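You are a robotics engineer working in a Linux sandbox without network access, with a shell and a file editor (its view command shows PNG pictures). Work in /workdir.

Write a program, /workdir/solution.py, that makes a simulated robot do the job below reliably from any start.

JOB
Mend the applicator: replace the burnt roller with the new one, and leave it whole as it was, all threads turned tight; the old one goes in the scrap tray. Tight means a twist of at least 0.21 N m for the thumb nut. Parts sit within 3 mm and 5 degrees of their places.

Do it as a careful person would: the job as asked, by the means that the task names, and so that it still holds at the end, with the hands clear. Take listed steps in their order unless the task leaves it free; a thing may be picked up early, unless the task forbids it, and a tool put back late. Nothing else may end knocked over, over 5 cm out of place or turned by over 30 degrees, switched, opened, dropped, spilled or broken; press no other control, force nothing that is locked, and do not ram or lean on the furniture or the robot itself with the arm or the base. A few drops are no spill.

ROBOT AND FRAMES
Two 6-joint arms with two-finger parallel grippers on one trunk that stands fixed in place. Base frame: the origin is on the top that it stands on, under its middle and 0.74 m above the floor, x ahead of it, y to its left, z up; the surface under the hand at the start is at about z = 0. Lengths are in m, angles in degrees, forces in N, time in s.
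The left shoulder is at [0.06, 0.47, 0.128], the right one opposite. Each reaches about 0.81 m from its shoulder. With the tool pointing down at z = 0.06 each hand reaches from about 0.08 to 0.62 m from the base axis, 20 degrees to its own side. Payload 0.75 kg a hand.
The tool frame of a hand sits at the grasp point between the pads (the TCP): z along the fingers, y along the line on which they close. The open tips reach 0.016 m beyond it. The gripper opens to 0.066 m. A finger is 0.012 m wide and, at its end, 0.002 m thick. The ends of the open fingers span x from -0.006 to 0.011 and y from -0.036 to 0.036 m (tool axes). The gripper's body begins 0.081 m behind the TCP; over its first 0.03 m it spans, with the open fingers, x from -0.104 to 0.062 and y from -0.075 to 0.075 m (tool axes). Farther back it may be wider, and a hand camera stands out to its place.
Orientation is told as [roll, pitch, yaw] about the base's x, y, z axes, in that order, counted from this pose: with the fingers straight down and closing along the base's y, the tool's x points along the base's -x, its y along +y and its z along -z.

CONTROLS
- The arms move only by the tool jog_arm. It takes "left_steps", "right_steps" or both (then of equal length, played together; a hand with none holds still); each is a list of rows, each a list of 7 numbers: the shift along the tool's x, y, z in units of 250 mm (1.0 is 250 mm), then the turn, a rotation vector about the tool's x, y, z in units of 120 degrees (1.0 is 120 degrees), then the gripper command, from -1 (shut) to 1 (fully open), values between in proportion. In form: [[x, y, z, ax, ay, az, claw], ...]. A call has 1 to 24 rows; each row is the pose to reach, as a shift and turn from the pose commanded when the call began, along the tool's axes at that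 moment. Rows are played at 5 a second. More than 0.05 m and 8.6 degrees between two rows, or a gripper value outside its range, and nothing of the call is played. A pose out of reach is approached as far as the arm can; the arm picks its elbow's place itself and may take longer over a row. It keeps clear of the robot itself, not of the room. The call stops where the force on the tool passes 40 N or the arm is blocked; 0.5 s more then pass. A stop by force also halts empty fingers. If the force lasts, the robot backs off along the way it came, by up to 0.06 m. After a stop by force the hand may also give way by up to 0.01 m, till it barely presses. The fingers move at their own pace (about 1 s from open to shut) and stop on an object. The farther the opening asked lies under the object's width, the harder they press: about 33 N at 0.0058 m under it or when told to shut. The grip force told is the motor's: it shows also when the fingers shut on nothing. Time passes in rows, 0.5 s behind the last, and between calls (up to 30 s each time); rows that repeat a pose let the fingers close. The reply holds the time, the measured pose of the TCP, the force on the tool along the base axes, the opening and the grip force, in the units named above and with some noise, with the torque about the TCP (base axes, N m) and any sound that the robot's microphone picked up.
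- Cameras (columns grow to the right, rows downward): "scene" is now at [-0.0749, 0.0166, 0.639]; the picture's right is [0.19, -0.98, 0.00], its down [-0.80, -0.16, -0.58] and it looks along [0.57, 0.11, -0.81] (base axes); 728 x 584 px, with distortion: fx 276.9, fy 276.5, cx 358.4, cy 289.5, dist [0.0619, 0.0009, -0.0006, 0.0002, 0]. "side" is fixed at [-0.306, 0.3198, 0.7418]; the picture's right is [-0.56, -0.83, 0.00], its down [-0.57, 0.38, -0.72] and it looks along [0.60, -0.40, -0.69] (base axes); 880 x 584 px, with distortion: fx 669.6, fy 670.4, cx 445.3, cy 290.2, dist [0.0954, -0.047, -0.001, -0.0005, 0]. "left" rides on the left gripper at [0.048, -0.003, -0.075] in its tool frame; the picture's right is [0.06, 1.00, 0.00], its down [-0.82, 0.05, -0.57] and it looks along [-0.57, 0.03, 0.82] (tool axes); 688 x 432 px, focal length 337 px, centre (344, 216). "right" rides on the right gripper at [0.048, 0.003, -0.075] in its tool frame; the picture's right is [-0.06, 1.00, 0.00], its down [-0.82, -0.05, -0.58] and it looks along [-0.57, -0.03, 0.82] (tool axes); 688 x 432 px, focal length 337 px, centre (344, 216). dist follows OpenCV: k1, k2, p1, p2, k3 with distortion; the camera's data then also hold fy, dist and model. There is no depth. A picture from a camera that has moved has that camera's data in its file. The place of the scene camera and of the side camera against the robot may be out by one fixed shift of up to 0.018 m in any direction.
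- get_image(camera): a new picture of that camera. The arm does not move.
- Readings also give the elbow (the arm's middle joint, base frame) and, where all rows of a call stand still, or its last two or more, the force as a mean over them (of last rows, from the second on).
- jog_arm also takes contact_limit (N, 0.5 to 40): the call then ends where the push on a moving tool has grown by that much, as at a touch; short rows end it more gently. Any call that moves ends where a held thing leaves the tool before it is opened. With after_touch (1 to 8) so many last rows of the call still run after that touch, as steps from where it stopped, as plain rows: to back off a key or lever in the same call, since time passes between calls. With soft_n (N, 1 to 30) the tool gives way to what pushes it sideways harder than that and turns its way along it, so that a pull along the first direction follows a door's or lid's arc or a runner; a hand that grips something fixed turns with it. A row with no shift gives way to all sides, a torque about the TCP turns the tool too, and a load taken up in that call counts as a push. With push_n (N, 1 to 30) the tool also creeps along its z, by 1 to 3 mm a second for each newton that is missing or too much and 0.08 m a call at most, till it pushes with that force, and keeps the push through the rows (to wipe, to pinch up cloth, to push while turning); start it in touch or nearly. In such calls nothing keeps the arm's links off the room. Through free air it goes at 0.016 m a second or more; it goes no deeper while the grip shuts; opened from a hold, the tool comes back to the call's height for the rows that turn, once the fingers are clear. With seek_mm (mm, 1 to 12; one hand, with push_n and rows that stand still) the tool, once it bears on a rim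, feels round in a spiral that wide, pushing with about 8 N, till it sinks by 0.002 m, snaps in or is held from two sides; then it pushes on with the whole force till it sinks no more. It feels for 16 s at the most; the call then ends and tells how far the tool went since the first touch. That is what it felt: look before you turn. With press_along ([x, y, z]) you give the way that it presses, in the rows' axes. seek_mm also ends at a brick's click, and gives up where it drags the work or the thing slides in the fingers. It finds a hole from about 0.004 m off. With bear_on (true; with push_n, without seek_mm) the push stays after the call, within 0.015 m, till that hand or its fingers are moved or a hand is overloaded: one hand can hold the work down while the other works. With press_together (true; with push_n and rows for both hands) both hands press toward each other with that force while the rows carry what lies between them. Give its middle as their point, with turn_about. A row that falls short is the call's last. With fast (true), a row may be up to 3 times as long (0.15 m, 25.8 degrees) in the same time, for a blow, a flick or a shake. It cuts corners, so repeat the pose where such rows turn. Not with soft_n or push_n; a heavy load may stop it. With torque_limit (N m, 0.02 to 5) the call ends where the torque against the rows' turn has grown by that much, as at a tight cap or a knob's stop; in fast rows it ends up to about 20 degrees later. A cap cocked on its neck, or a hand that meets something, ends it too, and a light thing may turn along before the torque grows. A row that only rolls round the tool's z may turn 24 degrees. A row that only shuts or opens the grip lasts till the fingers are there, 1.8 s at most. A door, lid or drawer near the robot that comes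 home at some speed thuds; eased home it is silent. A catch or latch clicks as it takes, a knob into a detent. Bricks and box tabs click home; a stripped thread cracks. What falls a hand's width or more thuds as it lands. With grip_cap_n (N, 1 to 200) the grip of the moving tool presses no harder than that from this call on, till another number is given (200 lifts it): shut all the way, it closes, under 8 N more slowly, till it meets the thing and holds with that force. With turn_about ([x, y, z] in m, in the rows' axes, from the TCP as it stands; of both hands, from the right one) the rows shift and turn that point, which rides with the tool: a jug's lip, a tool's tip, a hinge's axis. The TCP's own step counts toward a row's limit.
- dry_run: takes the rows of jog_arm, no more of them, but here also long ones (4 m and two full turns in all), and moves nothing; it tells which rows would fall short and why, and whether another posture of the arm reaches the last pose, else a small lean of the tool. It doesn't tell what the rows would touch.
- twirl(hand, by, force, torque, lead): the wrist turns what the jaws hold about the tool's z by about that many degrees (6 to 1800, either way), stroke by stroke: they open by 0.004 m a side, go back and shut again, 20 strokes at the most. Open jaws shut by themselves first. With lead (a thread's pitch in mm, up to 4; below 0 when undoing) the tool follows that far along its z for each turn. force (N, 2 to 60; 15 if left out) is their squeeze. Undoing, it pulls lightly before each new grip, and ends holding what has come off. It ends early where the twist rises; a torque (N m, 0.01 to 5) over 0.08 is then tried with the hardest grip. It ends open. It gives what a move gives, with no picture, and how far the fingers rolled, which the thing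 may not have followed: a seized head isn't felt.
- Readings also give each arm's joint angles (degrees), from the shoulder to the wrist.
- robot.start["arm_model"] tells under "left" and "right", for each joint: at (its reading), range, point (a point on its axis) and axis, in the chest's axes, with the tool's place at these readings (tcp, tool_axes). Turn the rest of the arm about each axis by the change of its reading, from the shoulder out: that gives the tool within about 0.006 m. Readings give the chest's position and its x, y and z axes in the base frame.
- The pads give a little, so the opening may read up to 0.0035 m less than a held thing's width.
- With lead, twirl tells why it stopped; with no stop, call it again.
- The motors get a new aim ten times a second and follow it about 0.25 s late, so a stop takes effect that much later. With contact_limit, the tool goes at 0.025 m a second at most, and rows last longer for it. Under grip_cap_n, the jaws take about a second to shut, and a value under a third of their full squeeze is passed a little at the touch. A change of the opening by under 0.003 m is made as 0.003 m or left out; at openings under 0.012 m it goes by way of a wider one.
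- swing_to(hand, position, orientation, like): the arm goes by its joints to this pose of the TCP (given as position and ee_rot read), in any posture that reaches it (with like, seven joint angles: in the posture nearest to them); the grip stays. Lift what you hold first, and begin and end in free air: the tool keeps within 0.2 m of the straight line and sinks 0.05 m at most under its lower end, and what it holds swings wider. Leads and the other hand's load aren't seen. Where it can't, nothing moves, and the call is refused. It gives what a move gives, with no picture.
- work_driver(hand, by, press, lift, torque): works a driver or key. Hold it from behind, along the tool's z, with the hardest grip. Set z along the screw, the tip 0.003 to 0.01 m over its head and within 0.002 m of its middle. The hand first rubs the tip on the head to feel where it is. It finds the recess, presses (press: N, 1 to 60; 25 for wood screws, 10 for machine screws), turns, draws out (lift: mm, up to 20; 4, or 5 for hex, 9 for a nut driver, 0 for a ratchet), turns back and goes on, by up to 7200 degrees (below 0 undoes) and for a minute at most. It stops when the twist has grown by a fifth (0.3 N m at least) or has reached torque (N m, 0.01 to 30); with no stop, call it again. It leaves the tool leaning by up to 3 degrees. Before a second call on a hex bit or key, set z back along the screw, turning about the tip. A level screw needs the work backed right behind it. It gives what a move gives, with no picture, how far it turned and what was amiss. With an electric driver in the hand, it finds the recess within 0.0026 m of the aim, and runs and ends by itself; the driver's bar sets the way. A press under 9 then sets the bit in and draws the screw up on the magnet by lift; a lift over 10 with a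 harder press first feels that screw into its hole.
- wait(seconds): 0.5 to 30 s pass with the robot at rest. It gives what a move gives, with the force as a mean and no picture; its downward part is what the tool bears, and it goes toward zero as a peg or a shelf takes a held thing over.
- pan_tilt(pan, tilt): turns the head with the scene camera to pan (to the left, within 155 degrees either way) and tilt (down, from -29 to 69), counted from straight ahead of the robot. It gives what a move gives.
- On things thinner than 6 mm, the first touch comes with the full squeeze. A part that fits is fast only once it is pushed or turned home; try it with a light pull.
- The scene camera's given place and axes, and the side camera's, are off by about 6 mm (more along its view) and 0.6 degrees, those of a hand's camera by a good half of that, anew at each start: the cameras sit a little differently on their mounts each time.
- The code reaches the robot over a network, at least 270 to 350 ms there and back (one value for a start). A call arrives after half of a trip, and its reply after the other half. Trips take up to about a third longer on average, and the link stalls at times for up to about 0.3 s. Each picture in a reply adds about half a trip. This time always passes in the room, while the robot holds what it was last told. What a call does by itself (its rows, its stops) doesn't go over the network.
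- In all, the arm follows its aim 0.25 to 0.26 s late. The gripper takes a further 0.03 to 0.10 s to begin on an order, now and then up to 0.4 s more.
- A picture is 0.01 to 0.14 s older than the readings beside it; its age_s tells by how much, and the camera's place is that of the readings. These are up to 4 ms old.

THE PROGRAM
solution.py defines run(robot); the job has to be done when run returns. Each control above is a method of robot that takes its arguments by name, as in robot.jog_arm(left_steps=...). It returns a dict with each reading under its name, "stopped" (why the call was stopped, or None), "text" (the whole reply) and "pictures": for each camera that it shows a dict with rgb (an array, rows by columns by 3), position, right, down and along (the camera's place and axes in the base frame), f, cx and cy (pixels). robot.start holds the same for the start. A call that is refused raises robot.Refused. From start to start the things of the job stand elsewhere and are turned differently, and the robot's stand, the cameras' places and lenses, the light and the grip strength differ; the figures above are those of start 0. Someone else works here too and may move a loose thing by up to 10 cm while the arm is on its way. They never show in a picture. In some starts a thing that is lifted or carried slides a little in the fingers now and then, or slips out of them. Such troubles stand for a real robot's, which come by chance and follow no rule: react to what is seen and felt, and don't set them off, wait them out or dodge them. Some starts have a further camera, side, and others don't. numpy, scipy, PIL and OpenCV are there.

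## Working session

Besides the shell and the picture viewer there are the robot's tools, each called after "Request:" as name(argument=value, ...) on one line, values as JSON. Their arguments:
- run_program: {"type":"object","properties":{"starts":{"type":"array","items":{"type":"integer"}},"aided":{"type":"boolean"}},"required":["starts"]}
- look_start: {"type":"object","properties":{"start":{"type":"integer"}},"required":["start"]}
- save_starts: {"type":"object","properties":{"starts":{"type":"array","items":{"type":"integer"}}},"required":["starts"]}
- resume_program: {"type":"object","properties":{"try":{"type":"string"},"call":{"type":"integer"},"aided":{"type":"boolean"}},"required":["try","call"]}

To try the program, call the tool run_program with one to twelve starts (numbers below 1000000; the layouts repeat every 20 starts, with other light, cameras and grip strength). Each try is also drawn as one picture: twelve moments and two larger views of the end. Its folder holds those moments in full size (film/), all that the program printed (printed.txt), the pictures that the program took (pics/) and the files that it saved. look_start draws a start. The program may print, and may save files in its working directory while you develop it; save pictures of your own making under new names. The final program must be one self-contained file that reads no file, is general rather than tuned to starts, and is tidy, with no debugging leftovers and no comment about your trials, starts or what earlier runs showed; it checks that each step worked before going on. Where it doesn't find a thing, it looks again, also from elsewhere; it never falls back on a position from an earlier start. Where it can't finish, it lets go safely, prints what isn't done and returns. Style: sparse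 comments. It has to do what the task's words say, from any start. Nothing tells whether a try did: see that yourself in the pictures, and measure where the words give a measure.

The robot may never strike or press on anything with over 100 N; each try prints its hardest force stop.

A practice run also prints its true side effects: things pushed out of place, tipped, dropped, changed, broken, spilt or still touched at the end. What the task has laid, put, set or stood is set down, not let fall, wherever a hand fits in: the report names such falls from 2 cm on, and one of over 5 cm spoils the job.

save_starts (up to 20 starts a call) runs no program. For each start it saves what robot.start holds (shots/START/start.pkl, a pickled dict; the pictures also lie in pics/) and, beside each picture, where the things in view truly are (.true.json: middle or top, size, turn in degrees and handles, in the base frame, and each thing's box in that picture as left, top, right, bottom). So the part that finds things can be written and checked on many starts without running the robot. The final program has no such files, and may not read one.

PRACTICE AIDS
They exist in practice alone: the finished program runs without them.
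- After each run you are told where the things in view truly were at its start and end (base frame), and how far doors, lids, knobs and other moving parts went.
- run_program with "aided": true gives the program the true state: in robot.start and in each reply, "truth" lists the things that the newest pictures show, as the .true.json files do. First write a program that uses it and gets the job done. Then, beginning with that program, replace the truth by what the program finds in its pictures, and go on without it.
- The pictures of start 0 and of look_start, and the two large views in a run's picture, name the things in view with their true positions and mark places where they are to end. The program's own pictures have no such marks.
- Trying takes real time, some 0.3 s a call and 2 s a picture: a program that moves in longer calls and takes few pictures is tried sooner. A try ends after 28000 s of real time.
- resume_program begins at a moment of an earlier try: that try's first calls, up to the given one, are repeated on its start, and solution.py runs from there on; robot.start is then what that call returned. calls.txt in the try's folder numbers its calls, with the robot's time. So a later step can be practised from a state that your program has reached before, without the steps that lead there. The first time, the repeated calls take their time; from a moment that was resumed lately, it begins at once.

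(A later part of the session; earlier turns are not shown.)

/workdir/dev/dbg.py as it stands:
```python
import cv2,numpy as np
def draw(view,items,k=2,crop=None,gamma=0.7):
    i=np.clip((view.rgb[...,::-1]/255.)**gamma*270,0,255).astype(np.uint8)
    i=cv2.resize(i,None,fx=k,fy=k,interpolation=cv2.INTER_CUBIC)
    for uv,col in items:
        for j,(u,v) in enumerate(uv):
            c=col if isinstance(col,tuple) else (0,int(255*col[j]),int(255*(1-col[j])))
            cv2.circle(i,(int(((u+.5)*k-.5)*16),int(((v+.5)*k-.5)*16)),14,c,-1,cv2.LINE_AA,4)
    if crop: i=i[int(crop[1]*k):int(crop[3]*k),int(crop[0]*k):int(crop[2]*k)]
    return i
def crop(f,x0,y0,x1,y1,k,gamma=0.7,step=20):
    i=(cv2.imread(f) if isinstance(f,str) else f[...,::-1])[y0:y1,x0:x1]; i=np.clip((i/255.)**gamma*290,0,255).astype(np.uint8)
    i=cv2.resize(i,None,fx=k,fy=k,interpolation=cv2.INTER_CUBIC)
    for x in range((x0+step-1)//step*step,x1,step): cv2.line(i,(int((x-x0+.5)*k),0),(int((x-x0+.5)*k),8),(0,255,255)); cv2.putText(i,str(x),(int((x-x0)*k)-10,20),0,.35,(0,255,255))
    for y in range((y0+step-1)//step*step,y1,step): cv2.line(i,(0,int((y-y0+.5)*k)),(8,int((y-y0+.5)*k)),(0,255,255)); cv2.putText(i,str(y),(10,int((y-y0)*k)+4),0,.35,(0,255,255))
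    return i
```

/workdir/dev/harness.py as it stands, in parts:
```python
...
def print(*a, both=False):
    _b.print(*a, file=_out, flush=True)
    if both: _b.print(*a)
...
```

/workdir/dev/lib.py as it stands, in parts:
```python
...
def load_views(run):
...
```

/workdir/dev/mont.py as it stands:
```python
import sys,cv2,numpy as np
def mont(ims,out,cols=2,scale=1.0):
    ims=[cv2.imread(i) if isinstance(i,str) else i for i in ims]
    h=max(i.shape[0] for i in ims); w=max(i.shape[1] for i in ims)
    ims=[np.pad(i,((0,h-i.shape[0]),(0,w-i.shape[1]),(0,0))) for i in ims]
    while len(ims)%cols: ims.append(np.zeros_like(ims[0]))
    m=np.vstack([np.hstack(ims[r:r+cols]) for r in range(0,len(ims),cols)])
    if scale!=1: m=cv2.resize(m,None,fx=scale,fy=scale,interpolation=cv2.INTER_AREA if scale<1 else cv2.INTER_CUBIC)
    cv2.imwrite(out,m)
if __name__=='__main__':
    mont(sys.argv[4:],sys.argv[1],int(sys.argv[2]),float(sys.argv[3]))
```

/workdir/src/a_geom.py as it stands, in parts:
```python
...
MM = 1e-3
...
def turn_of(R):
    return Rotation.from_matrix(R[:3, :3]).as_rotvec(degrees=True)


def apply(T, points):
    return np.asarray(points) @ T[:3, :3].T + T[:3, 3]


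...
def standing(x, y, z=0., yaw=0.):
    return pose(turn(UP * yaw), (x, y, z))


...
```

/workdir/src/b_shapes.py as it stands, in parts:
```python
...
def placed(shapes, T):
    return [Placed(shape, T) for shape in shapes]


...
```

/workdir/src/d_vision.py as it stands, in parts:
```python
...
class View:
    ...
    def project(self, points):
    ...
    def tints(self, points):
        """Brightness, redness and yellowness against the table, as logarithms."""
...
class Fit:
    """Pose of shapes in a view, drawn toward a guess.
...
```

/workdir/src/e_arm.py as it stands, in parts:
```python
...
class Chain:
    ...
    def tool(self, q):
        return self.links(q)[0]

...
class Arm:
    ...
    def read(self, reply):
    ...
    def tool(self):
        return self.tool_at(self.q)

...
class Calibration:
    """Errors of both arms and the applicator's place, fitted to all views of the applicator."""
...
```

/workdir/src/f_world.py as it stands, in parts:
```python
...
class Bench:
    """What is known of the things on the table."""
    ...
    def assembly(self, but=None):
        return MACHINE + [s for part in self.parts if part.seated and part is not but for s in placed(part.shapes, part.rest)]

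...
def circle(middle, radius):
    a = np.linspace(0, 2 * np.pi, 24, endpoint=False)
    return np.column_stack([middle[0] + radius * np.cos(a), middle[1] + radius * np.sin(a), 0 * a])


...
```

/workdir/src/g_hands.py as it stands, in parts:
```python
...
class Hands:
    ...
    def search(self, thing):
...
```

View /workdir/dev/m.png

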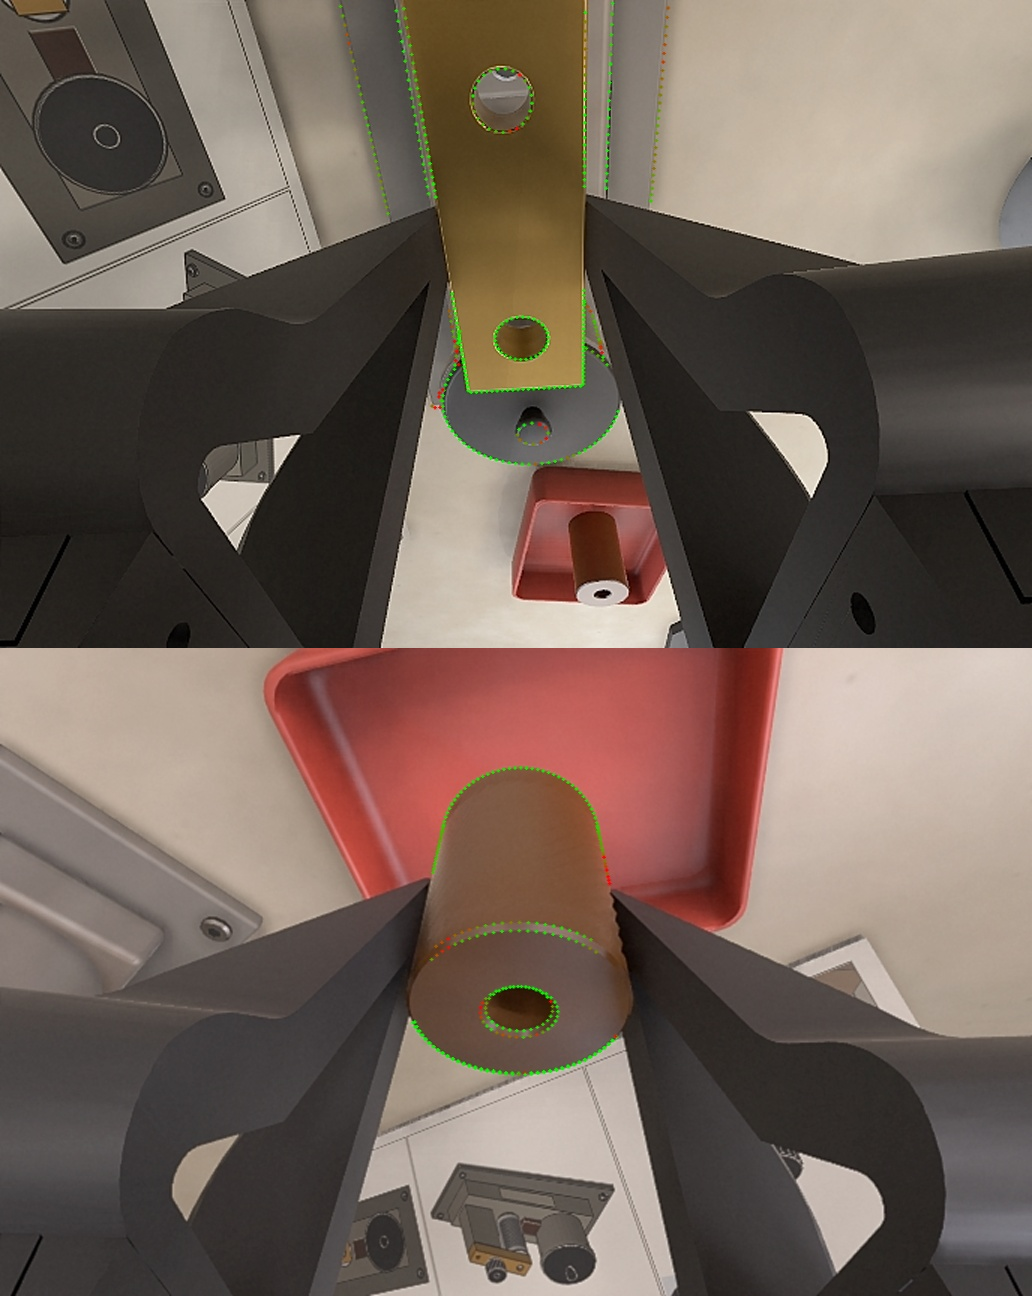

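```bash
cd /workdir/runs; grep -B6 -A16 "^!! #196" 018_start7/detail.txt | head -30 | cut -c1-220; echo; grep -B4 -A8 "^!! #125" 018_start13/detail.txt | head -16 | cut -c1-220; python3 - <<'E'
import pickle,numpy as np
for run,n in (('018_start7',196),('018_start13',125),('016_start0',None)):
    D=pickle.load(open(run+'/log.pkl','rb'))['log']
    for i,(name,kw,r) in enumerate(D):
        if r.get('stopped') and 'left the tool' in r['stopped']:
            side='left' if 'left_steps' in kw else 'right'
            print(run,i+1,len(kw[side+'_steps']),D[i-1][2][side+'_position'],r[side+'_position'],r['time']-D[i-1][2]['time'],r[side+'_grip_width'],r['stopped'], [l for l in r['text'].split('\n') if 'sound' in l or 'thud' in l])
E
```

```text
  #191 spot bridge q 0.76 n 118 x [-0.3 -0.2  0.5 -0.1 -0.   0.1] [234.4 -329.3 -0.8 | yaw -30.4 lean 0.3] [-0.59  0.22  0.61] true [0.229, -0.329] z [0.0, 0.012] yaw -121.0 tilt 0
   #192 right to [242.5 -315.4 52.1 | yaw -120.4 lean 0.3] miss [ 0.6  0.8  1.5  0.1 -0.2  0.1] F [1.9, 0.8, 7.3] w 65.9
   #193 right to [242.5 -315.4 29.1 | yaw -120.4 lean 0.3] miss [ 0.6  0.4  1.3  0.2 -0.2 -0. ] F [2.4, 0.9, 6.7] w 65.9
   #194 right to [242.5 -315.4 17.1 | yaw -120.4 lean 0.3] miss [ 0.8  1.1  0.4  0.1 -0.2 -0.2] F [1.0, 0.3, 6.3] w 65.9
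   #195 right grip w 25.4 F 32.6 at [243.1 -314.1 17.3 | yaw -120.7 lean 0.1]
   #196 jog_arm {} -> stopped in row 5 (right hand): the held thing left the tool; the commanded pose is now the measured one | []
!! #196 Slip in follow: the bridge slipped from the fingers
the bridge slipped from the fingers
== #196 t=369 recover 
   #198 right to [244.2 -312.7 100.2 | yaw -121.0 lean 0.4] miss [ 1.4  1.7  3.   0.6 -0.5 -0.1] F [-0.5, 0.4, -9.1] w 40.0
== #198 t=373 search bridge
   #200 right to [150.1 -279.9 260.0 | yaw -135.0 lean 0.0] miss [ 0.3 -0.2 -1.  -0.1 -0.2  0.2] F [1.5, 1.3, -8.5] w 40.0
  #201 find bridge q 0.90 n 69 x [ 0.1 -1.   0.  -0.  -0.  -1.3] [226.3 -344.8 0.0 | yaw -31.3 lean 0.0] true [0.23, -0.328] z [0.0, 0.012] yaw -121.0 tilt 0
== #201 t=377 mount bridge
== #201 t=377 fetch bridge
  plan bridge ('right', '[234.6 -331.1 18.0 | yaw -121.3 lean 0.0]', '[236.7 -9.3 105.3 | yaw -89.6 lean 0.2]')
== #201 t=377 take right bridge
   #203 right to [234.6 -331.1 108.0 | yaw -121.3 lean 0.0] miss [-0.3  1.2  1.6  0.2 -0.1 -0.1] F [-0.6, 2.2, 6.3] w 65.9
  #204 spot bridge q 0.76 n 113 x [-1.1 18.3 -1.4 -0.1  0.   0.8] [234.9 -328.5 -1.4 | yaw -30.5 lean 0.1] [-0.49  0.21  0.61] true [0.23, -0.328] z [0.0, 0.012] yaw -121.0 tilt 0
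   #205 right to [243.0 -314.7 106.6 | yaw -120.5 lean 0.1] miss [ 0.9 -0.4  0.5  0.   0.1 -0.2] F [-6.9, -7.1, -1.6] w 65.9
  #206 spot bridge q 0.76 n 97 x [ 0.5  0.3 -0.9 -0.1 -0.  -0.2] [235.4 -328.6 -2.2 | yaw -30.7 lean 0.2] [-0.55  0.22  0.63] true [0.23, -0.328] z [0.0, 0.012] yaw -121.0 tilt 0
   #207 right to [243.6 -314.8 70.7 | yaw -120.7 lean 0.2] miss [ 0.3 -0.3  0.9  0.1 -0.1 -0.3] F [1.3, 0.3, 6.6] w 65.9
  #208 spot bridge q 0.75 n 121 x [-0.1  0.2  0.9 -0.  -0.   0.1] [235.5 -328.4 -1.4 | yaw -30.6 lean 0.2] [-0.6   0.21  0.62] true [0.23, -0.328] z [0.0, 0.012] yaw -121.0 tilt 0
--
   #312 right to [236.7 -36.0 131.1 | yaw -57.1 lean 0.0] miss [-0.3  0.   1.1  0.3 -0.   0. ] F [0.1, 3.3, 6.4] w 50.5
   #313 right to [236.7 -36.0 119.1 | yaw -57.1 lean 0.0] miss [-0.3  0.4  0.   0.2  0.   0. ] F [0.1, 2.1, 4.7] w 50.5
   #314 right grip w 30.2 F 32.8 at [236.8 -36.1 119.1 | yaw -57.1 lean 0.1]
   #315 roll 2 q7 -55.6 twist 0.40 w 30.2 [236.8 -36.1 119.1 | yaw -57.4 lean 0.1]
   #317 right to [236.7 -36.5 159.1 | yaw -57.6 lean 0.0] miss [ 0.2 -0.  -1.5 -0.3  0.1  0.1] F [-0.3, -0.6, -8.3] w 50.2
   #318 right to [150.1 -279.9 260.0 | yaw -135.0 lean 0.0] miss [ 0.6  0.3 -0.3 -0.2 -0.   0.3] F [2.4, 9.2, 5.5] w 50.2

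   #122 left to [288.3 -45.2 82.9 | yaw 104.4 lean 10.1] miss [ 0.3  0.9 -1.   0.  -0.1  0.1] F [2.3, -2.2, 5.3] w 56.1
   #123 left to [288.3 -45.2 70.9 | yaw 104.4 lean 10.1] miss [-0.3  0.5 -1.   0.1 -0.1  0. ] F [0.0, -2.4, 5.2] w 56.1
   #124 left grip w 34.7 F 33.1 at [288.0 -45.0 69.8 | yaw 104.4 lean 10.1]
   #125 jog_arm {} -> stopped in row 12 (left hand): the held thing left the tool; the commanded pose is now the measured one | []
!! #125 Slip in follow: the burnt roller slipped from the fingers
the burnt roller slipped from the fingers
== #125 t=270 recover 
   #127 left to [288.0 -46.2 194.5 | yaw 104.3 lean 10.0] miss [-0.7  0.4 12.1 -1.5 -0.6 -0.1] F [-9.3, 22.0, -9.4] w 39.9
== #127 t=274 search burnt roller
   #129 left to [149.9 279.8 260.0 | yaw 135.0 lean 0.0] miss [ 0.3  2.2 -1.3  0.   0.  -0.2] F [2.5, -7.8, 4.8] w 39.9
  #130 find burnt roller q 0.39 n 53 x [-6.9 -1.2 -0.5  0.  -0.   0. ] [312.3 179.2 -0.5 | yaw 0.0 lean 0.0] true [0.28, -0.04] z [0.034, 0.086] yaw -87.0 tilt 0
== #130 t=280 scrap 
== #130 t=280 fetch burnt roller
--
the burnt roller is not where it was
== #154 t=330 recover 
018_start7 196 8 [0.242, -0.3176, 0.0181] [0.2434, -0.3177, 0.0509] 2.1999999999999886 0.0 stopped in row 5 (right hand): the held thing left the tool; the commanded pose is now the measured one []
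018_start13 125 12 [0.286, -0.0346, 0.0687] [0.287, -0.0356, 0.143] 3.1999999999999886 0.0 stopped in row 12 (left hand): the held thing left the tool; the commanded pose is now the measured one []
016_start0 136 8 [0.3349, -0.2361, 0.0402] [0.334, -0.2355, 0.0896] 2.6999999999999886 0.0 stopped in row 8 (right hand): the held thing left the tool; the commanded pose is now the measured one []
```

```bash
cd /workdir/runs; for r in 018_start7 018_start10 018_start11 018_start14; do echo $r; grep "lower ends\|roll 2 " $r/detail.txt | awk '/lower/{printf "%s ",$4} /roll/{printf "[%s] ",$7}'; echo; grep "hold " $r/detail.txt | awk '{printf "%s:%s ", $3, $0 ~ /bridge/ ? $5 : $6}'; echo; done; cat ../dev/t_plan.py
```

```text
018_start7
-0.9 -0.7 2.7 0.1 -1.6 -0.8 [0.40] 
thumb:0.68 thumb:0.70 bridge:0.76 bridge:0.86 burnt:0.71 burnt:0.78 burnt:0.75 new:0.54 new:0.67 bridge:0.85 bridge:0.75 thumb:0.66 thumb:0.64 
018_start10
-0.4 0.8 2.0 0.6 -0.3 1.4 [0.39] 
thumb:0.76 thumb:0.75 bridge:0.91 bridge:0.81 burnt:0.80 burnt:0.84 burnt:0.82 new:0.74 new:0.85 bridge:0.86 bridge:0.88 thumb:0.71 thumb:0.76 
018_start11
-0.2 -0.1 3.0 0.3 -0.7 4.5 -0.5 [0.39] 
thumb:0.70 thumb:0.73 bridge:0.91 bridge:0.89 burnt:0.77 burnt:0.74 burnt:0.76 new:0.74 new:0.71 bridge:0.89 bridge:0.90 thumb:0.70 thumb:0.69 thumb:0.68 
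018_start14
-0.1 0.2 1.4 -0.6 -0.7 4.4 -0.8 [0.34] [0.41] 
thumb:0.68 thumb:0.74 bridge:0.89 bridge:0.88 burnt:0.78 burnt:0.69 burnt:0.67 new:0.63 new:0.71 bridge:0.88 bridge:0.85 thumb:0.67 thumb:0.66 thumb:0.60 
from lib import *
import time
class R: pass
def P(T): return '[%.0f %.0f %.0f | yaw %.0f lean %.0f]' % (*(T[:3, 3] / MM), yaw_of(T@pose(FINGERS_DOWN)), min(lean_of(T), 180 - lean_of(T)))
def make(s):
    r=R(); r.start=pickle.load(open(f'../shots/{s}/start.pkl','rb')); J=Job(r); B=J.bench; tr=true_things(s)
    B.set_machine(standing(*tr['burnt roller']['centre'][:2]))
    t=tr['applicator leaflet']; B.leaflet.pose=standing(*t['centre'][:2],0,t['yaw'])@standing(0,-.0965)
    t=tr['scrap tray']; B.tray.pose=standing(*t['centre'][:2],0,t['yaw']); B.new.pose=standing(*tr['new roller']['centre'][:2])
    v=View(r.start['pictures']['scene']); f=Fit(v,WHOLE,inv(v.camera)@B.machine.pose,(10,10,10,.5,.5,.5)).search(20); v.camera=B.machine.pose@inv(f.T); J.overview=v
    return J,B
if __name__=='__main__':
  for s in map(int,sys.argv[1:]):
    J,B=make(s); arm=J.nearest_arm(); near=(B.machine.pose[:2,3]+arm.shoulder[:2]*.6)/1.6
    print(s,arm.name,'elbow at nut',arm.angles(J.nut_pose(arm,.048,110)), arm.angles(J.nut_pose(arm,0,-110)).round())
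    for part,kind in ((B.nut,'park'),(B.bridge,'park'),(B.old,'tray'),(B.new,'seat'),(B.bridge,'seat'),(B.nut,'seat')):
        t=time.time()
        ends={'park':lambda:J.free_spots(part,near),'tray':lambda:[B.tray.pose@standing(0,0,.004)],'seat':lambda:[B.machine.pose@part.seat]}[kind]()
        p=J.plan(part,ends,part.entry+.02 if kind=='seat' else .06)
        if p is None: print('   ',part.name,kind,'NONE',len(ends)); break
        a,g,st,en=p; part.pose=en@inv(g); part.seated=kind=='seat'
        print('   %-13s %s %5s %s q %s -> %s q %s %.1fs'%(part.name,kind,a.name,P(st),a.angles(st)[[2,5]].round(),P(en),a.angles(en)[[2,5]].round(),time.time()-t))
```

```bash
cd /workdir/runs; for r in 018_start11 018_start14; do awk '/mount thumb nut/{f=1} /== .* let_go/{if(f)exit} f' $r/detail.txt | tail -n +14 | cut -c1-200; echo; done; grep -h -A1 "hold " 018_start1[014]/detail.txt | grep sight | awk '{printf "n%s ", $7}'
```

```text
  #220 hold thumb nut q 0.70 n 112 x [ 1.7  0.  -0.9  0.   0.4 -0. ]  in tool [ 1.6  0.  19.4] [-0.012 -0.002 -1.   ] true [0.141, -0.238] z [0.049, 0.069] yaw -14.0 tilt 0 is [142.3 -238.6 48.7 | yaw
   #221 right to [232.4 -82.9 152.6 | yaw -89.2 lean 0.6] miss [-1.4 -0.7 -1.4  0.   0.2 -0.1] F [-6.8, -14.3, -6.4] w 30.3
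  #222 hold thumb nut q 0.69 n 112 x [-0.   0.   0.1  0.   0.1 -0. ]  in tool [ 1.6  0.1 19.5] [-0.013 -0.001 -1.   ] true [0.229, -0.086] z [0.132, 0.152] yaw 17.0 tilt 1 is [230.9 -84.9 131.6 | yaw 
  #222 sight right q 0.66 n 374 x [-0.   0.4 -0.1  0.2  0.3  0.1] [231.0 -37.7 -0.0 | yaw 1.0 lean 0.4] [-0.5  0.6 -0.   0.2  0.3  0.1]
   #223 right to [232.5 -82.9 143.4 | yaw -89.1 lean 1.0] miss [-0.5  0.1 -0.4 -0.2 -0.  -0.2] F [0.7, 2.9, 4.7] w 30.3
   #224 right to [232.5 -82.9 136.4 | yaw -89.1 lean 1.0] miss [ 0.4 -0.5  0.   0.  -0.1  0.1] F [0.6, 2.3, 5.2] w 30.3
   #225 right to [232.5 -82.9 133.4 | yaw -89.1 lean 1.0] miss [ 0.5  0.2  0.1 -0.  -0.1  0.1] F [1.5, 1.9, 4.7] w 30.3
   #226 right to [232.5 -82.9 130.4 | yaw -89.1 lean 1.0] miss [ 0.6  0.1  0.7  0.  -0.1  0.2] F [2.7, 5.2, 9.8] w 30.3
   #227 right to [232.5 -82.9 127.4 | yaw -89.1 lean 1.0] miss [ 0.6  0.3  3.5  0.  -0.1  0.2] F [3.3, 5.9, 15.4] w 30.3
  #227 lower ends 4.5 above
   #228 right to [233.1 -82.6 152.4 | yaw -88.9 lean 1.0] miss [ 0.1  0.4 -0.8 -0.2  0.2  0.1] F [-0.3, -0.2, -9.2] w 30.3
  #229 hold thumb nut q 0.68 n 112 x [-0.  -0.  -0.1 -0.   0.3  0. ]  in tool [ 1.6  0.  19.5] [-0.018 -0.002 -1.   ] true [0.231, -0.084] z [0.133, 0.154] yaw 17.0 tilt 1 is [233.1 -83.6 132.1 | yaw 
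  #229 sight right q 0.64 n 348 x [ 0.1 -0.1 -0.6  0.1  0.2  0.1] [231.7 -38.2 -0.5 | yaw 1.0 lean 0.2] [-0.2  0.  -0.5  0.1  0.2  0.1]
   #230 right to [232.9 -83.1 142.9 | yaw -89.1 lean 1.1] miss [0.3 0.6 1.2 0.1 0.1 0.2] F [6.5, 15.2, 2.5] w 30.3
   #231 right to [232.9 -83.1 135.9 | yaw -89.1 lean 1.1] miss [-0.3 -0.4 -1.9 -0.1 -0.1  0.1] F [-0.9, -4.1, 0.8] w 30.3
   #232 right to [232.9 -83.1 132.9 | yaw -89.1 lean 1.1] miss [ 0.2 -0.5  0.6 -0.1 -0.1 -0. ] F [0.5, 4.1, 4.8] w 30.3
   #233 right to [232.9 -83.1 129.9 | yaw -89.1 lean 1.1] miss [ 0.2 -0.7  0.9  0.1  0.  -0.1] F [1.0, 3.8, 5.4] w 30.3
   #234 right to [232.9 -83.1 126.9 | yaw -89.1 lean 1.1] miss [-0.2 -0.6  1.   0.1  0.2 -0.1] F [0.2, 1.3, 6.6] w 30.3
   #235 right to [232.9 -83.1 123.9 | yaw -89.1 lean 1.1] miss [-0.8 -0.7  1.6 -0.1  0.2 -0.1] F [0.8, 1.8, 10.1] w 30.3
   #236 right to [232.9 -83.1 120.9 | yaw -89.1 lean 1.1] miss [-0.8 -0.7  4.5  0.3  0.  -0.1] F [2.9, 4.6, 18.6] w 30.3
  #236 lower ends -0.5 above

  #225 hold thumb nut q 0.67 n 112 x [ 1.5 -0.1 -0.9  0.1  0.4  0. ]  in tool [ 3.  -0.1 19.4] [-0.007  0.002 -1.   ] true [0.132, -0.202] z [0.05, 0.07] yaw -5.0 tilt 0 is [136.8 -205.5 49.8 | yaw 74
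   #226 right to [284.4 -83.2 152.4 | yaw -89.7 lean 0.5] miss [-2.7  1.3 -0.8 -0.3  0.1 -0.3] F [-9.0, -12.6, -5.3] w 30.4
  #227 hold thumb nut q 0.66 n 110 x [-0.   0.   0.   0.   0.2  0. ]  in tool [ 3.1 -0.1 19.5] [-0.01   0.002 -1.   ] true [0.278, -0.084] z [0.133, 0.153] yaw 10.0 tilt 0 is [281.7 -85.0 132.1 | yaw 
  #227 sight right q 0.61 n 362 x [ 0.3  0.  -0.1  0.   0.2  0. ] [283.7 -40.2 -0.1 | yaw 0.8 lean 0.2] [-0.   0.1 -0.1  0.   0.2  0. ]
   #228 right to [284.7 -83.4 143.4 | yaw -89.7 lean 0.7] miss [-0.8  0.5 -0.5 -0.   0.1 -0.3] F [0.6, 3.5, 4.6] w 30.4
   #229 right to [284.7 -83.4 136.4 | yaw -89.7 lean 0.7] miss [ 0.7  0.3 -0.2 -0.   0.1 -0.3] F [1.7, 2.0, 4.5] w 30.4
   #230 right to [284.7 -83.4 150.4 | yaw -89.7 lean 0.7] miss [ 0.6  0.4  0.6 -0.2  0.2  0.1] F [0.2, -0.3, -8.2] w 30.4
   #231 right to [284.7 -83.4 143.4 | yaw -89.7 lean 0.7] miss [ 0.6 -0.   0.8  0.2  0.   0.1] F [7.6, 11.8, 1.0] w 30.4
   #232 right to [284.7 -83.4 136.4 | yaw -89.7 lean 0.7] miss [-0.   0.8 -1.  -0.1  0.   0. ] F [0.8, 1.2, 2.8] w 30.4
   #233 right to [284.7 -83.4 150.4 | yaw -89.7 lean 0.7] miss [ 0.2  0.   0.2 -0.   0.  -0.1] F [-0.3, -0.3, -8.0] w 30.4
   #234 right to [284.7 -83.4 143.4 | yaw -89.7 lean 0.7] miss [ 0.2  0.2 -1.8  0.1  0.  -0.1] F [2.4, 3.0, 3.8] w 30.4
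   #235 right to [284.6 -83.4 136.4 | yaw -89.7 lean 0.7] miss [-0.6 -0.  -1.   0.2 -0.1  0.2] F [2.4, 1.9, 5.6] w 30.4
   #236 right to [284.6 -83.4 133.4 | yaw -89.7 lean 0.7] miss [ 0.2  1.2 -0.1  0.1  0.   0.2] F [-7.8, -12.7, -3.6] w 30.4
   #237 right to [284.7 -83.4 130.4 | yaw -89.7 lean 0.7] miss [ 0.9 -0.   0.6  0.1 -0.3 -0.2] F [8.2, 12.4, 1.2] w 30.4
   #238 right to [284.7 -83.4 127.4 | yaw -89.7 lean 0.7] miss [ 0.9  0.3  3.4  0.4 -0.3 -0.3] F [4.3, 8.5, 15.1] w 30.4
  #238 lower ends 4.4 above
   #239 right to [285.5 -83.1 152.4 | yaw -90.0 lean 1.0] miss [ 0.2 -0.5  0.7 -0.  -0.   0.2] F [-0.3, 0.3, -6.9] w 30.4
  #240 hold thumb nut q 0.60 n 110 x [-0.  -0.  -0.1 -0.   0.4  0. ]  in tool [ 3.1 -0.1 19.4] [-0.017  0.001 -1.   ] true [0.282, -0.086] z [0.134, 0.155] yaw 12.0 tilt 1 is [285.8 -86.4 133.6 | yaw 
  #240 sight right q 0.62 n 344 x [ 0.2  0.  -0.2 -0.   0.2  0. ] [283.8 -40.3 -0.2 | yaw 0.8 lean 0.2] [-0.1  0.  -0.2 -0.   0.2  0. ]
   #241 right to [284.8 -83.4 143.3 | yaw -89.6 lean 1.0] miss [ 0.2  0.2  0.6  0.1 -0.1  0.1] F [1.2, 2.8, 4.1] w 30.4
   #242 right to [284.8 -83.4 136.3 | yaw -89.6 lean 1.0] miss [-0.2  0.3 -1.1 -0.3  0.1  0.1] F [-1.1, -2.1, 0.6] w 30.4
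   #243 right to [284.8 -83.5 133.3 | yaw -89.6 lean 1.0] miss [-0.2 -0.3  0.   0.   0.  -0.3] F [8.8, 14.5, 0.7] w 30.4
   #244 right to [284.8 -83.5 130.3 | yaw -89.6 lean 1.0] miss [-0.3 -0.8 -0.3  0.  -0.2  0. ] F [1.9, 3.4, 3.3] w 30.4
   #245 right to [284.8 -83.5 127.3 | yaw -89.6 lean 1.0] miss [-0.3 -1.1  0.4  0.   0.   0.1] F [0.6, 2.1, 3.7] w 30.4
   #246 right to [284.8 -83.4 124.3 | yaw -89.6 lean 1.0] miss [-0.4 -0.6  1.1 -0.1  0.1  0. ] F [0.5, 2.1, 8.1] w 30.4
   #247 right to [284.8 -83.4 121.3 | yaw -89.6 lean 1.0] miss [-0.4 -0.6  4.2  0.   0.1  0.1] F [2.5, 4.5, 16.1] w 30.4
  #247 lower ends -0.8 above

n166 n165 n388 n179 n210 n374 n348 n204 n216 n362 n344 
```

```bash
cd /workdir; cat > dev/bias.py <<'E'
import re,glob,sys,numpy as np
np.set_printoptions(suppress=True,precision=2)
seat={'thumb':(0,-46),'bridge':(0,-35),'new':(0,0)}
out={k:[] for k in seat}
for f in sorted(sum([glob.glob(f'runs/{p}*/detail.txt') for p in sys.argv[1:]],[])):
    L=open(f).read().split('\n'); T=open(f).read()
    m=re.search(r'on_pins thumb nut.*true \[([-\d.]+), ([-\d.]+)\]',T)
    if not m: continue
    shaft=np.array([float(m[1]),float(m[2])+.046])*1000
    for i,l in enumerate(L[:-1]):
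        m=re.search(r'hold (\w+).* true \[([-\d.]+), ([-\d.]+)\] z \[([-\d.]+),.* is \[([-\d.]+) ([-\d.]+) ([-\d.]+) .*lean ([\d.]+)',l)
        s=re.search(r'sight (\w+) q ([\d.]+) n (\d+) x .*?\] \[([-\d.]+) ([-\d.]+) ([-\d.]+) \| yaw ([-\d.]+) lean',L[i+1])
        t=re.search(r'to \[.*yaw ([-\d.]+)',L[i-1])
        if m and s and t and m[1] in seat and float(m[8])<3:
            true=np.array([float(m[2]),float(m[3])])*1000-shaft; a=np.radians(float(s[7]))
            R=lambda a:np.array([[np.cos(a),-np.sin(a)],[np.sin(a),np.cos(a)]])
            est=R(-a)@(np.array([float(m[5]),float(m[6])])-[float(s[4]),float(s[5])])
            d=R(-np.radians(float(t[1])))@(true-est); dz=float(m[4])*1000-(float(m[7])-float(s[6]))
            out[m[1]].append([d[0],-d[1],dz,int(s[3]),float(t[1]),*(true-est)])
for k,v in out.items():
    v=np.array(v); print(k,len(v),'true-est tool x,y, up, n, yaw, world xy: mean',v.mean(0),'sd',v.std(0)); 
    if len(v)<25: print(v)
E
python3 dev/bias.py 017 018
```

```text
thumb 11 true-est tool x,y, up, n, yaw, world xy: mean [ -0.72  -0.22   0.65 363.45 -73.35   0.23   0.6 ] sd [ 0.5   0.33  0.28 74.59 51.28  0.32  0.65]
[[ -0.98  -0.72   1.   429.   -89.1    0.7    0.99]
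 [  0.15   0.08   0.8  383.   -89.1   -0.08  -0.15]
 [ -1.1   -0.27   1.   428.   -91.1    0.3    1.09]
 [ -1.24  -0.23   0.3  386.   -88.8    0.21   1.24]
 [ -0.69   0.11   1.   144.    88.8    0.09  -0.69]
 [ -0.5    0.28   0.6  388.   -90.    -0.28   0.5 ]
 [ -1.19   0.06   0.4  374.   -89.2   -0.08   1.19]
 [ -1.41  -0.42   0.4  348.   -88.9    0.39   1.42]
 [ -0.76  -0.63   0.8  362.   -89.7    0.63   0.77]
 [ -0.12  -0.64   0.2  344.   -90.     0.64   0.12]
 [ -0.1   -0.01   0.7  412.   -89.8    0.01   0.1 ]]
bridge 9 true-est tool x,y, up, n, yaw, world xy: mean [ -0.77   0.11   0.46 190.44 -69.4   -0.01   0.82] sd [ 0.65  0.37  0.64 33.05 56.26  0.39  0.59]
[[ -0.45   0.27   1.1  190.   -88.9   -0.28   0.45]
 [  0.13   0.49   1.1  199.   -90.6   -0.49  -0.12]
 [ -1.4    0.28  -0.5  207.   -88.2   -0.33   1.39]
 [  0.22   0.48  -0.6  107.    89.7    0.49   0.21]
 [ -1.69   0.53   0.5  165.   -90.1   -0.53   1.69]
 [ -1.07  -0.06   0.5  210.   -88.3    0.03   1.07]
 [ -0.5   -0.56   0.5  216.   -88.7    0.55   0.51]
 [ -1.5   -0.09   0.2  204.   -90.2    0.1    1.5 ]
 [ -0.7   -0.36   1.3  216.   -89.3    0.35   0.71]]
new 9 true-est tool x,y, up, n, yaw, world xy: mean [ -2.28  -0.63  -0.73 184.78 -49.99   0.66   1.5 ] sd [ 1.07  0.6   0.31 18.71 82.78  0.61  2.01]
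[[  -2.67   -0.36   -0.3   217.    -89.2     0.33    2.68]
 [  -1.12    0.1    -0.5   202.   -106.      0.22    1.1 ]
 [  -2.09   -0.53   -0.9   186.    -89.6     0.52    2.09]
 [  -1.31   -0.92   -0.9   154.    104.2    -0.57   -1.49]
 [  -2.06    0.4    -1.    166.    104.6     0.9    -1.9 ]
 [  -3.76   -0.69   -0.8   179.    -89.1     0.63    3.77]
 [  -2.14   -1.16   -0.5   204.    -89.3     1.13    2.16]
 [  -4.31   -1.68   -1.3   176.    -90.2     1.7     4.3 ]
 [  -1.05   -0.86   -0.4   179.   -105.3     1.11    0.79]]
```

```bash
cd /workdir/dev; cat > bias.py <<'E'
from lib import *
import re
np.set_printoptions(precision=2)
B=Bench(); parts={p.name:p for p in B.parts}; mid={'thumb nut':.01,'bridge':.006,'new roller':.026}
TN={'bridge':'bearing bridge'}
out={k:[] for k in mid}; cases=[]
for run in sorted(sum([glob.glob(f'../runs/{p}*') for p in sys.argv[1:]],[])):
    run=run.split('/')[-1]; V=load_views(run)
    t0={t['name']:t for t in V[1].truth if 'centre' in t}
    shaft=np.array(t0['thumb nut']['centre'][:2])+[0,.046]
    for v in V:
        if getattr(v,'held',None) in mid and norm((v.tool[:3,3]-v.poses['applicator']@[0,-.03,.13,1][:3][:0].__class__([0,-.03,.13,1]) if 0 else v.tool[:3,3]-apply(v.poses['applicator'],(0,-.03,.13)))[:2])<.05 and v.tool[2,3]>.13 and ('burnt roller' not in v.seated):
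            t={t['name']:t for t in v.truth if 'centre' in t}.get(TN.get(v.held,v.held))
            if t is None or t['tilt']>3: continue
            v.true=np.r_[np.array(t['centre'][:2])-shaft,np.mean(t['foot_top_z'])]; v.run=run; cases.append(v)
pickle.dump(cases,open('cases.pkl','wb')); print(len(cases))
E
python3 bias.py 017 018; cat > bias2.py <<'E'
from lib import *
np.set_printoptions(precision=2)
cases=pickle.load(open('cases.pkl','rb'))
B=Bench(); parts={p.name:p for p in B.parts}; mid={'thumb nut':.01,'bridge':.006,'new roller':.026}
out={k:[] for k in mid}
for v in cases:
    part=parts[v.held]
    for p in B.parts: p.seated=p.name in v.seated
    shapes, pads = placed(part.shapes, v.hold), (0.002, 0, 0.006)
    h=Fit(v, shapes, inv(v.mount), (3, 0.7, 3, 0.5, 0.5, 1.5), pads).search(30)
    H=h.T@v.hold
    m=Fit(v,B.assembly(),inv(v.camera)@v.poses['applicator'],(2,2,2,1,1,1),Calibration.PIVOT,[(part.shapes,H)]).search(16)
    est=apply(inv(m.T)@H,(0,0,mid[v.held])); R=(inv(m.T)@inv(v.mount))[:3,:3]
    d=R.T@(v.true-est)/MM
    out[v.held].append([*d,m.count,*(R.T@turn_of(inv(m.pose)))[:2],*h.x[[0,1,2]],*(R.T@(inv(m.T)@H)[:3,2])[:2]*57.3])
for k,v in out.items():
    v=np.array(v); print(k,len(v),'true-est tool xyz, n, machine lean(tool axes), hold x, rel tilt\n mean',v.mean(0),'\n sd  ',v.std(0))
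    if '-v' in sys.argv: print(v)
E
python3 bias2.py -v
```

```text
30
thumb nut 11 true-est tool xyz, n, machine lean(tool axes), hold x, rel tilt
 mean [  0.64  -0.55  -0.71 363.55   0.17   0.12  -0.13  -0.     0.12  -0.78   0.08] 
 sd   [ 0.58  0.32  0.33 74.32  0.14  0.13  0.17  0.04  0.15  0.21  0.23]
[[  0.72  -0.82  -0.8  429.     0.12   0.13  -0.04   0.05   0.06  -0.42   0.4 ]
 [  1.97  -0.17  -0.95 383.     0.3    0.13  -0.61  -0.05   0.45  -1.01   0.39]
 [ -0.04  -0.33  -0.94 428.    -0.03  -0.01  -0.04  -0.     0.01  -0.46   0.  ]
 [  0.06  -0.29  -0.66 386.     0.27  -0.01  -0.    -0.02   0.04  -0.99   0.13]
 [  0.02   0.03  -1.48 145.    -0.11   0.14  -0.22   0.05   0.22  -0.79   0.22]
 [  0.74  -0.48  -0.43 388.     0.2    0.11  -0.17  -0.02   0.21  -0.93   0.2 ]
 [  0.46  -0.74  -0.19 374.     0.35   0.25  -0.04   0.05   0.11  -0.74  -0.08]
 [  0.26  -0.62  -0.64 348.     0.25   0.13  -0.03  -0.04  -0.06  -1.02  -0.12]
 [  0.53  -0.97  -0.69 362.     0.2    0.03  -0.01   0.02   0.05  -0.57   0.09]
 [  0.94  -1.05  -0.66 344.     0.23  -0.01  -0.04  -0.02  -0.06  -0.97   0.06]
 [  1.34  -0.63  -0.39 412.     0.05   0.44  -0.19  -0.01   0.26  -0.65  -0.45]]
bridge 10 true-est tool xyz, n, machine lean(tool axes), hold x, rel tilt
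 mean [  0.11   0.11  -0.15 179.7    0.02   0.23   0.16   0.04  -0.11  -2.81   0.05] 
 sd   [ 2.86  0.51  1.84 41.22  0.17  0.33  1.14  0.12  1.06  9.16  0.11]
[[  1.6   -0.11  -1.23 189.     0.06   0.45  -0.19   0.01   0.1    0.34   0.24]
 [  2.03   0.31  -1.42 199.     0.01   0.47  -0.49   0.19   0.75   0.89  -0.14]
 [  0.42   0.15   0.75 208.     0.04   0.36  -0.02   0.09  -0.3   -1.07   0.17]
 [  0.43   0.71  -0.57 107.    -0.1   -0.28  -0.03  -0.01   0.04  -0.49   0.  ]
 [ -0.67   0.34  -0.36 164.     0.07   0.17  -0.05  -0.02   0.11   0.56   0.09]
 [  1.39  -0.03  -0.79 211.     0.08   0.5   -0.22   0.05   0.42   0.79   0.12]
 [  1.58  -0.67  -0.7  216.     0.04   0.45  -0.23   0.16   0.3   -0.16   0.02]
 [  1.2   -0.53  -0.33 188.     0.15   0.52   0.     0.2    0.01   0.25   0.06]
 [ -8.19   1.08   4.98  99.    -0.42  -0.48   3.51  -0.05  -3.17 -30.21  -0.11]
 [  1.27  -0.18  -1.82 216.     0.23   0.17  -0.7   -0.19   0.68   1.01   0.04]]
new roller 9 true-est tool xyz, n, machine lean(tool axes), hold x, rel tilt
 mean [  0.36  -0.27   0.2  186.89   0.09   0.08   0.06   0.02   0.03  -4.34   0.07] 
 sd   [ 0.67  0.57  0.22 16.3   0.22  0.32  0.03  0.02  0.39  4.89  0.22]
[[ -0.24   0.31   0.03 217.     0.03  -0.08   0.11  -0.    -0.3   -0.41  -0.23]
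 [  0.47   0.53   0.54 202.    -0.32   0.06   0.04   0.05   0.    -9.29   0.1 ]
 [  0.54  -0.37   0.41 186.     0.18   0.48   0.05   0.01  -0.13  -0.07  -0.04]
 [  1.59  -1.59   0.35 162.     0.46  -0.58   0.06  -0.    -0.07 -10.01  -0.1 ]
 [  0.85  -0.2    0.27 176.     0.28   0.06   0.01   0.04   0.01 -10.07   0.28]
 [ -0.27   0.    -0.14 178.     0.22   0.2    0.06   0.01  -0.11  -0.05  -0.02]
 [  1.02  -0.44   0.26 204.    -0.11   0.48   0.04   0.06   1.12   0.32  -0.13]
 [ -0.55  -0.51   0.25 177.     0.1    0.33   0.05  -0.    -0.11   0.37   0.35]
 [ -0.13  -0.12  -0.14 180.    -0.03  -0.21   0.09   0.    -0.11  -9.81   0.44]]
```

```bash
cd /workdir/dev; cat > bias3.py <<'E'
from lib import *
np.set_printoptions(precision=2)
cases=pickle.load(open('cases.pkl','rb'))
B=Bench(); parts={p.name:p for p in B.parts}; mid={'thumb nut':.01,'bridge':.006,'new roller':.026}
ims=[]
for v in cases:
    part=parts[v.held]
    if v.held!='thumb nut': continue
    for p in B.parts: p.seated=p.name in v.seated
    shapes, pads = placed(part.shapes, v.hold), (0.002, 0, 0.006)
    h=Fit(v, shapes, inv(v.mount), (3, 0.7, 3, 0.5, 0.5, 1.5), pads).search(30)
    H=h.T@v.hold; row=[]
    for dy in (-1.5,0,1.5):
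        m=Fit(v,B.assembly(),inv(v.camera)@v.poses['applicator']@standing(0,dy*MM),(2,2,2,1,1,1),Calibration.PIVOT,[(part.shapes,H)]).search(16)
        est=apply(inv(m.T)@H,(0,0,mid[v.held])); row+=[*(v.true-est)/MM, m.quality]
    print(v.run,v.n,v.seated,np.array(row),v.true*1000)
    if v.run=='018_start11' and v.n==222:
        i=cv2.resize(np.clip((v.rgb[...,::-1]/255)**.8*260,0,255).astype(np.uint8),None,fx=2,fy=2,interpolation=cv2.INTER_CUBIC)
        for f in (m,h):
            for (a,b),c in zip(v.project(apply(f.T,f.points)),f.hits): cv2.circle(i,(int((a*2+.5)*16),int((b*2+.5)*16)),20,(0,int(255*c),int(255*(1-c))),-1,cv2.LINE_AA,4)
        cv2.imwrite('m.png',i[:700,200:1200])
E
python3 bias3.py
```

```text
017_start0 234 ['bridge', 'new roller'] [ 0.84 -0.73  0.8   0.58  0.84 -0.72  0.78  0.58  0.84 -0.71  0.79  0.57] [  0. -45. 145.]
017_start0 242 ['bridge', 'new roller'] [ 0.17 -2.    0.93  0.63  0.16 -1.98  0.94  0.63  0.18 -1.91  0.9   0.63] [  2.  -43.  142.5]
017_start16 234 ['bridge', 'new roller'] [0.34 0.02 0.93 0.53 0.33 0.03 0.94 0.52 0.34 0.07 1.   0.53] [  1. -45. 144.]
017_start3 226 ['bridge', 'new roller'] [ 0.3  -0.08  0.63  0.62  0.29 -0.07  0.65  0.62  0.3  -0.07  0.61  0.62] [  2.  -46.  143.5]
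017_start5 233 ['bridge', 'new roller'] [-0.01 -0.04  1.48  0.59  0.03  0.03  1.48  0.6   0.04  0.04  1.53  0.61] [  0. -47. 143.]
018_start10 232 ['bridge', 'new roller'] [ 0.49 -0.74  0.43  0.63  0.48 -0.74  0.42  0.63  0.48 -0.75  0.4   0.63] [  1. -46. 143.]
018_start11 222 ['bridge', 'new roller'] [ 0.74 -0.49  0.21  0.66  0.74 -0.47  0.18  0.65  0.75 -0.44  0.16  0.66] [ -1. -46. 142.]
018_start11 229 ['bridge', 'new roller'] [ 0.61 -0.28  0.65  0.64  0.62 -0.26  0.64  0.64  0.63 -0.19  0.6   0.65] [  1.  -44.  143.5]
018_start14 227 ['bridge', 'new roller'] [ 0.96 -0.54  0.73  0.62  0.97 -0.54  0.68  0.61  0.98 -0.47  0.65  0.62] [ -2. -44. 143.]
018_start14 240 ['bridge', 'new roller'] [ 1.1  -1.16  0.65  0.61  1.04 -0.96  0.64  0.61  1.04 -0.82  0.56  0.61] [  2.  -46.  144.5]
018_start7 246 ['bridge', 'new roller'] [ 0.61 -1.39  0.39  0.52  0.62 -1.34  0.39  0.53  0.62 -1.32  0.38  0.53] [  0. -47. 142.]
```

View /workdir/dev/m.png

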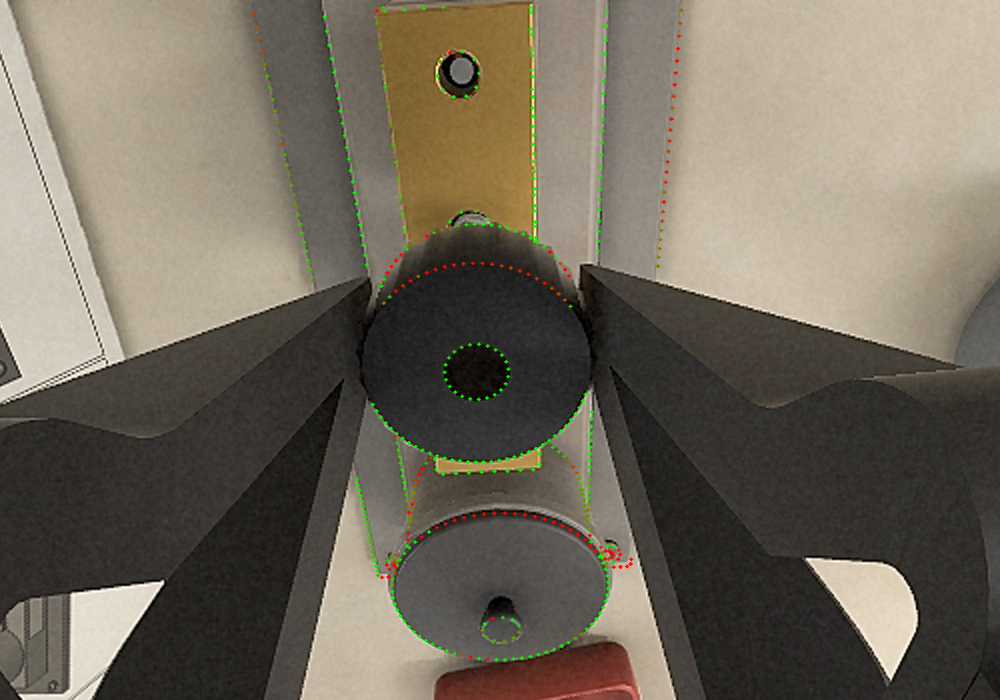

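```bash
cd /workdir/dev; grep -h "on_pins" ../runs/01[78]*/detail.txt | awk '{k=$3; for(i=1;i<=NF;i++) if($i=="q"){q[k]=q[k] " " $(i+1)}} END{for(k in q) print k, q[k]}'; grep -h "spot " ../runs/01[78]*/detail.txt | grep -v Trouble | awk '{k=$3; for(i=1;i<=NF;i++) if($i=="q"){q[k]=q[k] " " $(i+1)}} END{for(k in q) print k, q[k]}'; cat > t_table.py <<'E'
from lib import *
for run in sys.argv[1:]:
    V=load_views(run); print(run)
    for arm in ('left','right'):
        out=[]
        for v in V:
            if v.name==arm: v.tints(np.zeros((1,3))+[0,0,.1]); out.append('%d:%d/%.2f'%(v.n,v.table[1],np.log(v.table[0]/v.table[1])))
        print('  ',arm,' '.join(out))
E
python3 t_table.py 018_start9 018_start14; cat t_mount.py | head -20; cat t_scene.py
```

```text
new  0.61 0.51 0.62 0.70 0.78 0.58 0.56 0.55 0.57
thumb  0.66 0.70 0.70 0.80 0.74 0.64 0.66 0.70 0.79 0.75 0.62 0.72 0.73 0.72 0.71 0.66 0.68 0.68 0.71 0.61 0.68 0.67 0.69 0.76 0.74 0.79 0.73 0.68 0.73 0.73 0.77 0.74 0.63 0.67 0.68 0.72 0.72 0.77 0.78 0.68 0.73 0.65 0.67 0.64 0.75 0.73 0.68 0.75
bridge  0.81 0.80 0.85 0.81 0.84 0.90 0.88 0.70
scrap  0.72 0.73 0.50 0.56 0.78 0.81 0.62 0.72 0.80 0.80 0.75 0.77 0.73 0.77 0.74 0.74 0.73 0.74
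new  0.54 0.54 0.47 0.58 0.55 0.58 0.62 0.62 0.61 0.63 0.64 0.66 0.66 0.61 0.57 0.51 0.57 0.50 0.46 0.50 0.47
thumb  0.66 0.60 0.57 0.60 0.73 0.67 0.61 0.57 0.67 0.64 0.67 0.59 0.71 0.59 0.60 0.59
bridge  0.79 0.76 0.71 0.75 0.86 0.87 0.79 0.84 0.84 0.85 0.87 0.85 0.86 0.81 0.88 0.88 0.77 0.76 0.76 0.76 0.75
018_start9
   left 110:128/0.13 112:142/0.13 114:143/0.12 117:135/0.13 123:126/0.12 125:102/0.48
   right 7:153/0.14 9:224/0.06 11:128/0.10 14:131/0.10 68:128/0.10 72:179/0.10 78:161/0.11 80:169/0.08 91:197/0.11 97:165/0.11 99:140/0.09
018_start14
   left 114:133/0.16 116:138/0.16 118:151/0.15 121:122/0.17 127:148/0.15 129:145/0.24 131:120/0.38
   right 7:150/0.11 9:157/0.10 11:103/0.14 14:127/0.12 72:122/0.12 76:132/0.11 82:138/0.13 84:143/0.11 95:143/0.12 101:119/0.14 103:120/0.12 143:111/0.12 145:105/0.12 151:118/0.10 153:141/0.10 183:142/0.10 186:128/0.12 188:107/0.12 194:127/0.11 196:131/0.11 214:139/0.10 217:142/0.10 219:132/0.10 225:138/0.11 227:135/0.10 240:142/0.10 250:132/0.10 253:130/0.11 304:165/0.10
from lib import *
import time
old=pickle.load(open('/workdir/dev/fing.pkl','rb')); X=[]
t=time.time()
for c in ('right','left'):
    for s in range(20):
        d=pickle.load(open(f'/workdir/shots/{s}/start.pkl','rb')); v=View(d['pictures'][c])
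        M=inv(pose(rot(d[c+'_ee_rot']),d[c+'_position']))@v.told
        m,q=fit_mount(v,M,d[c+'_grip_width'])
        uv=v.project(apply(inv(m),np.vstack([finger_outline(k,0.0659)[2:4] for k in (-1,1)])*MM))
        X.append(gap(M,m))
        print(c,s,round(q,2),np.round(gap(M,m),1),np.round(np.abs(uv-old[c][s][0][:4]).max(),1))
print(time.time()-t,np.mean(X,0),np.std(X,0))
from lib import *
import time
cam=sys.argv[1]
for s in range(0,20):
    st=pickle.load(open(f'../shots/{s}/start.pkl','rb'))
    if cam not in st['pictures']: continue
    v=View(st['pictures'][cam]); tr=true_things(s,cam); line='%2d '%s; B=Bench()
    for name,thing,spots,d in (('burnt roller',B.machine,table_spots(.1),.06),('applicator leaflet',B.leaflet,table_spots(.15,(.3,.7)),.09),('scrap tray',B.tray,table_spots(.1),.06),('new roller',B.new,table_spots(.06),.036)):
        t=time.time(); f=B.find(v,thing,spots,d); t=time.time()-t
        if f is None: line+=' | %.1fs NONE'%t; continue
        thing.pose=f.pose
        if thing is B.machine: B.set_machine(f.pose)
        c=apply(f.pose,(0,.0965,0)) if thing is B.leaflet else f.pose[:3,3]
        line+=' | %.1fs q%.2f n%3d e%4d'%(t,f.quality,f.count,norm(c[:2]-tr[name]['centre'][:2])*1e3) if name in tr else ' | ?'
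    print(line)
```

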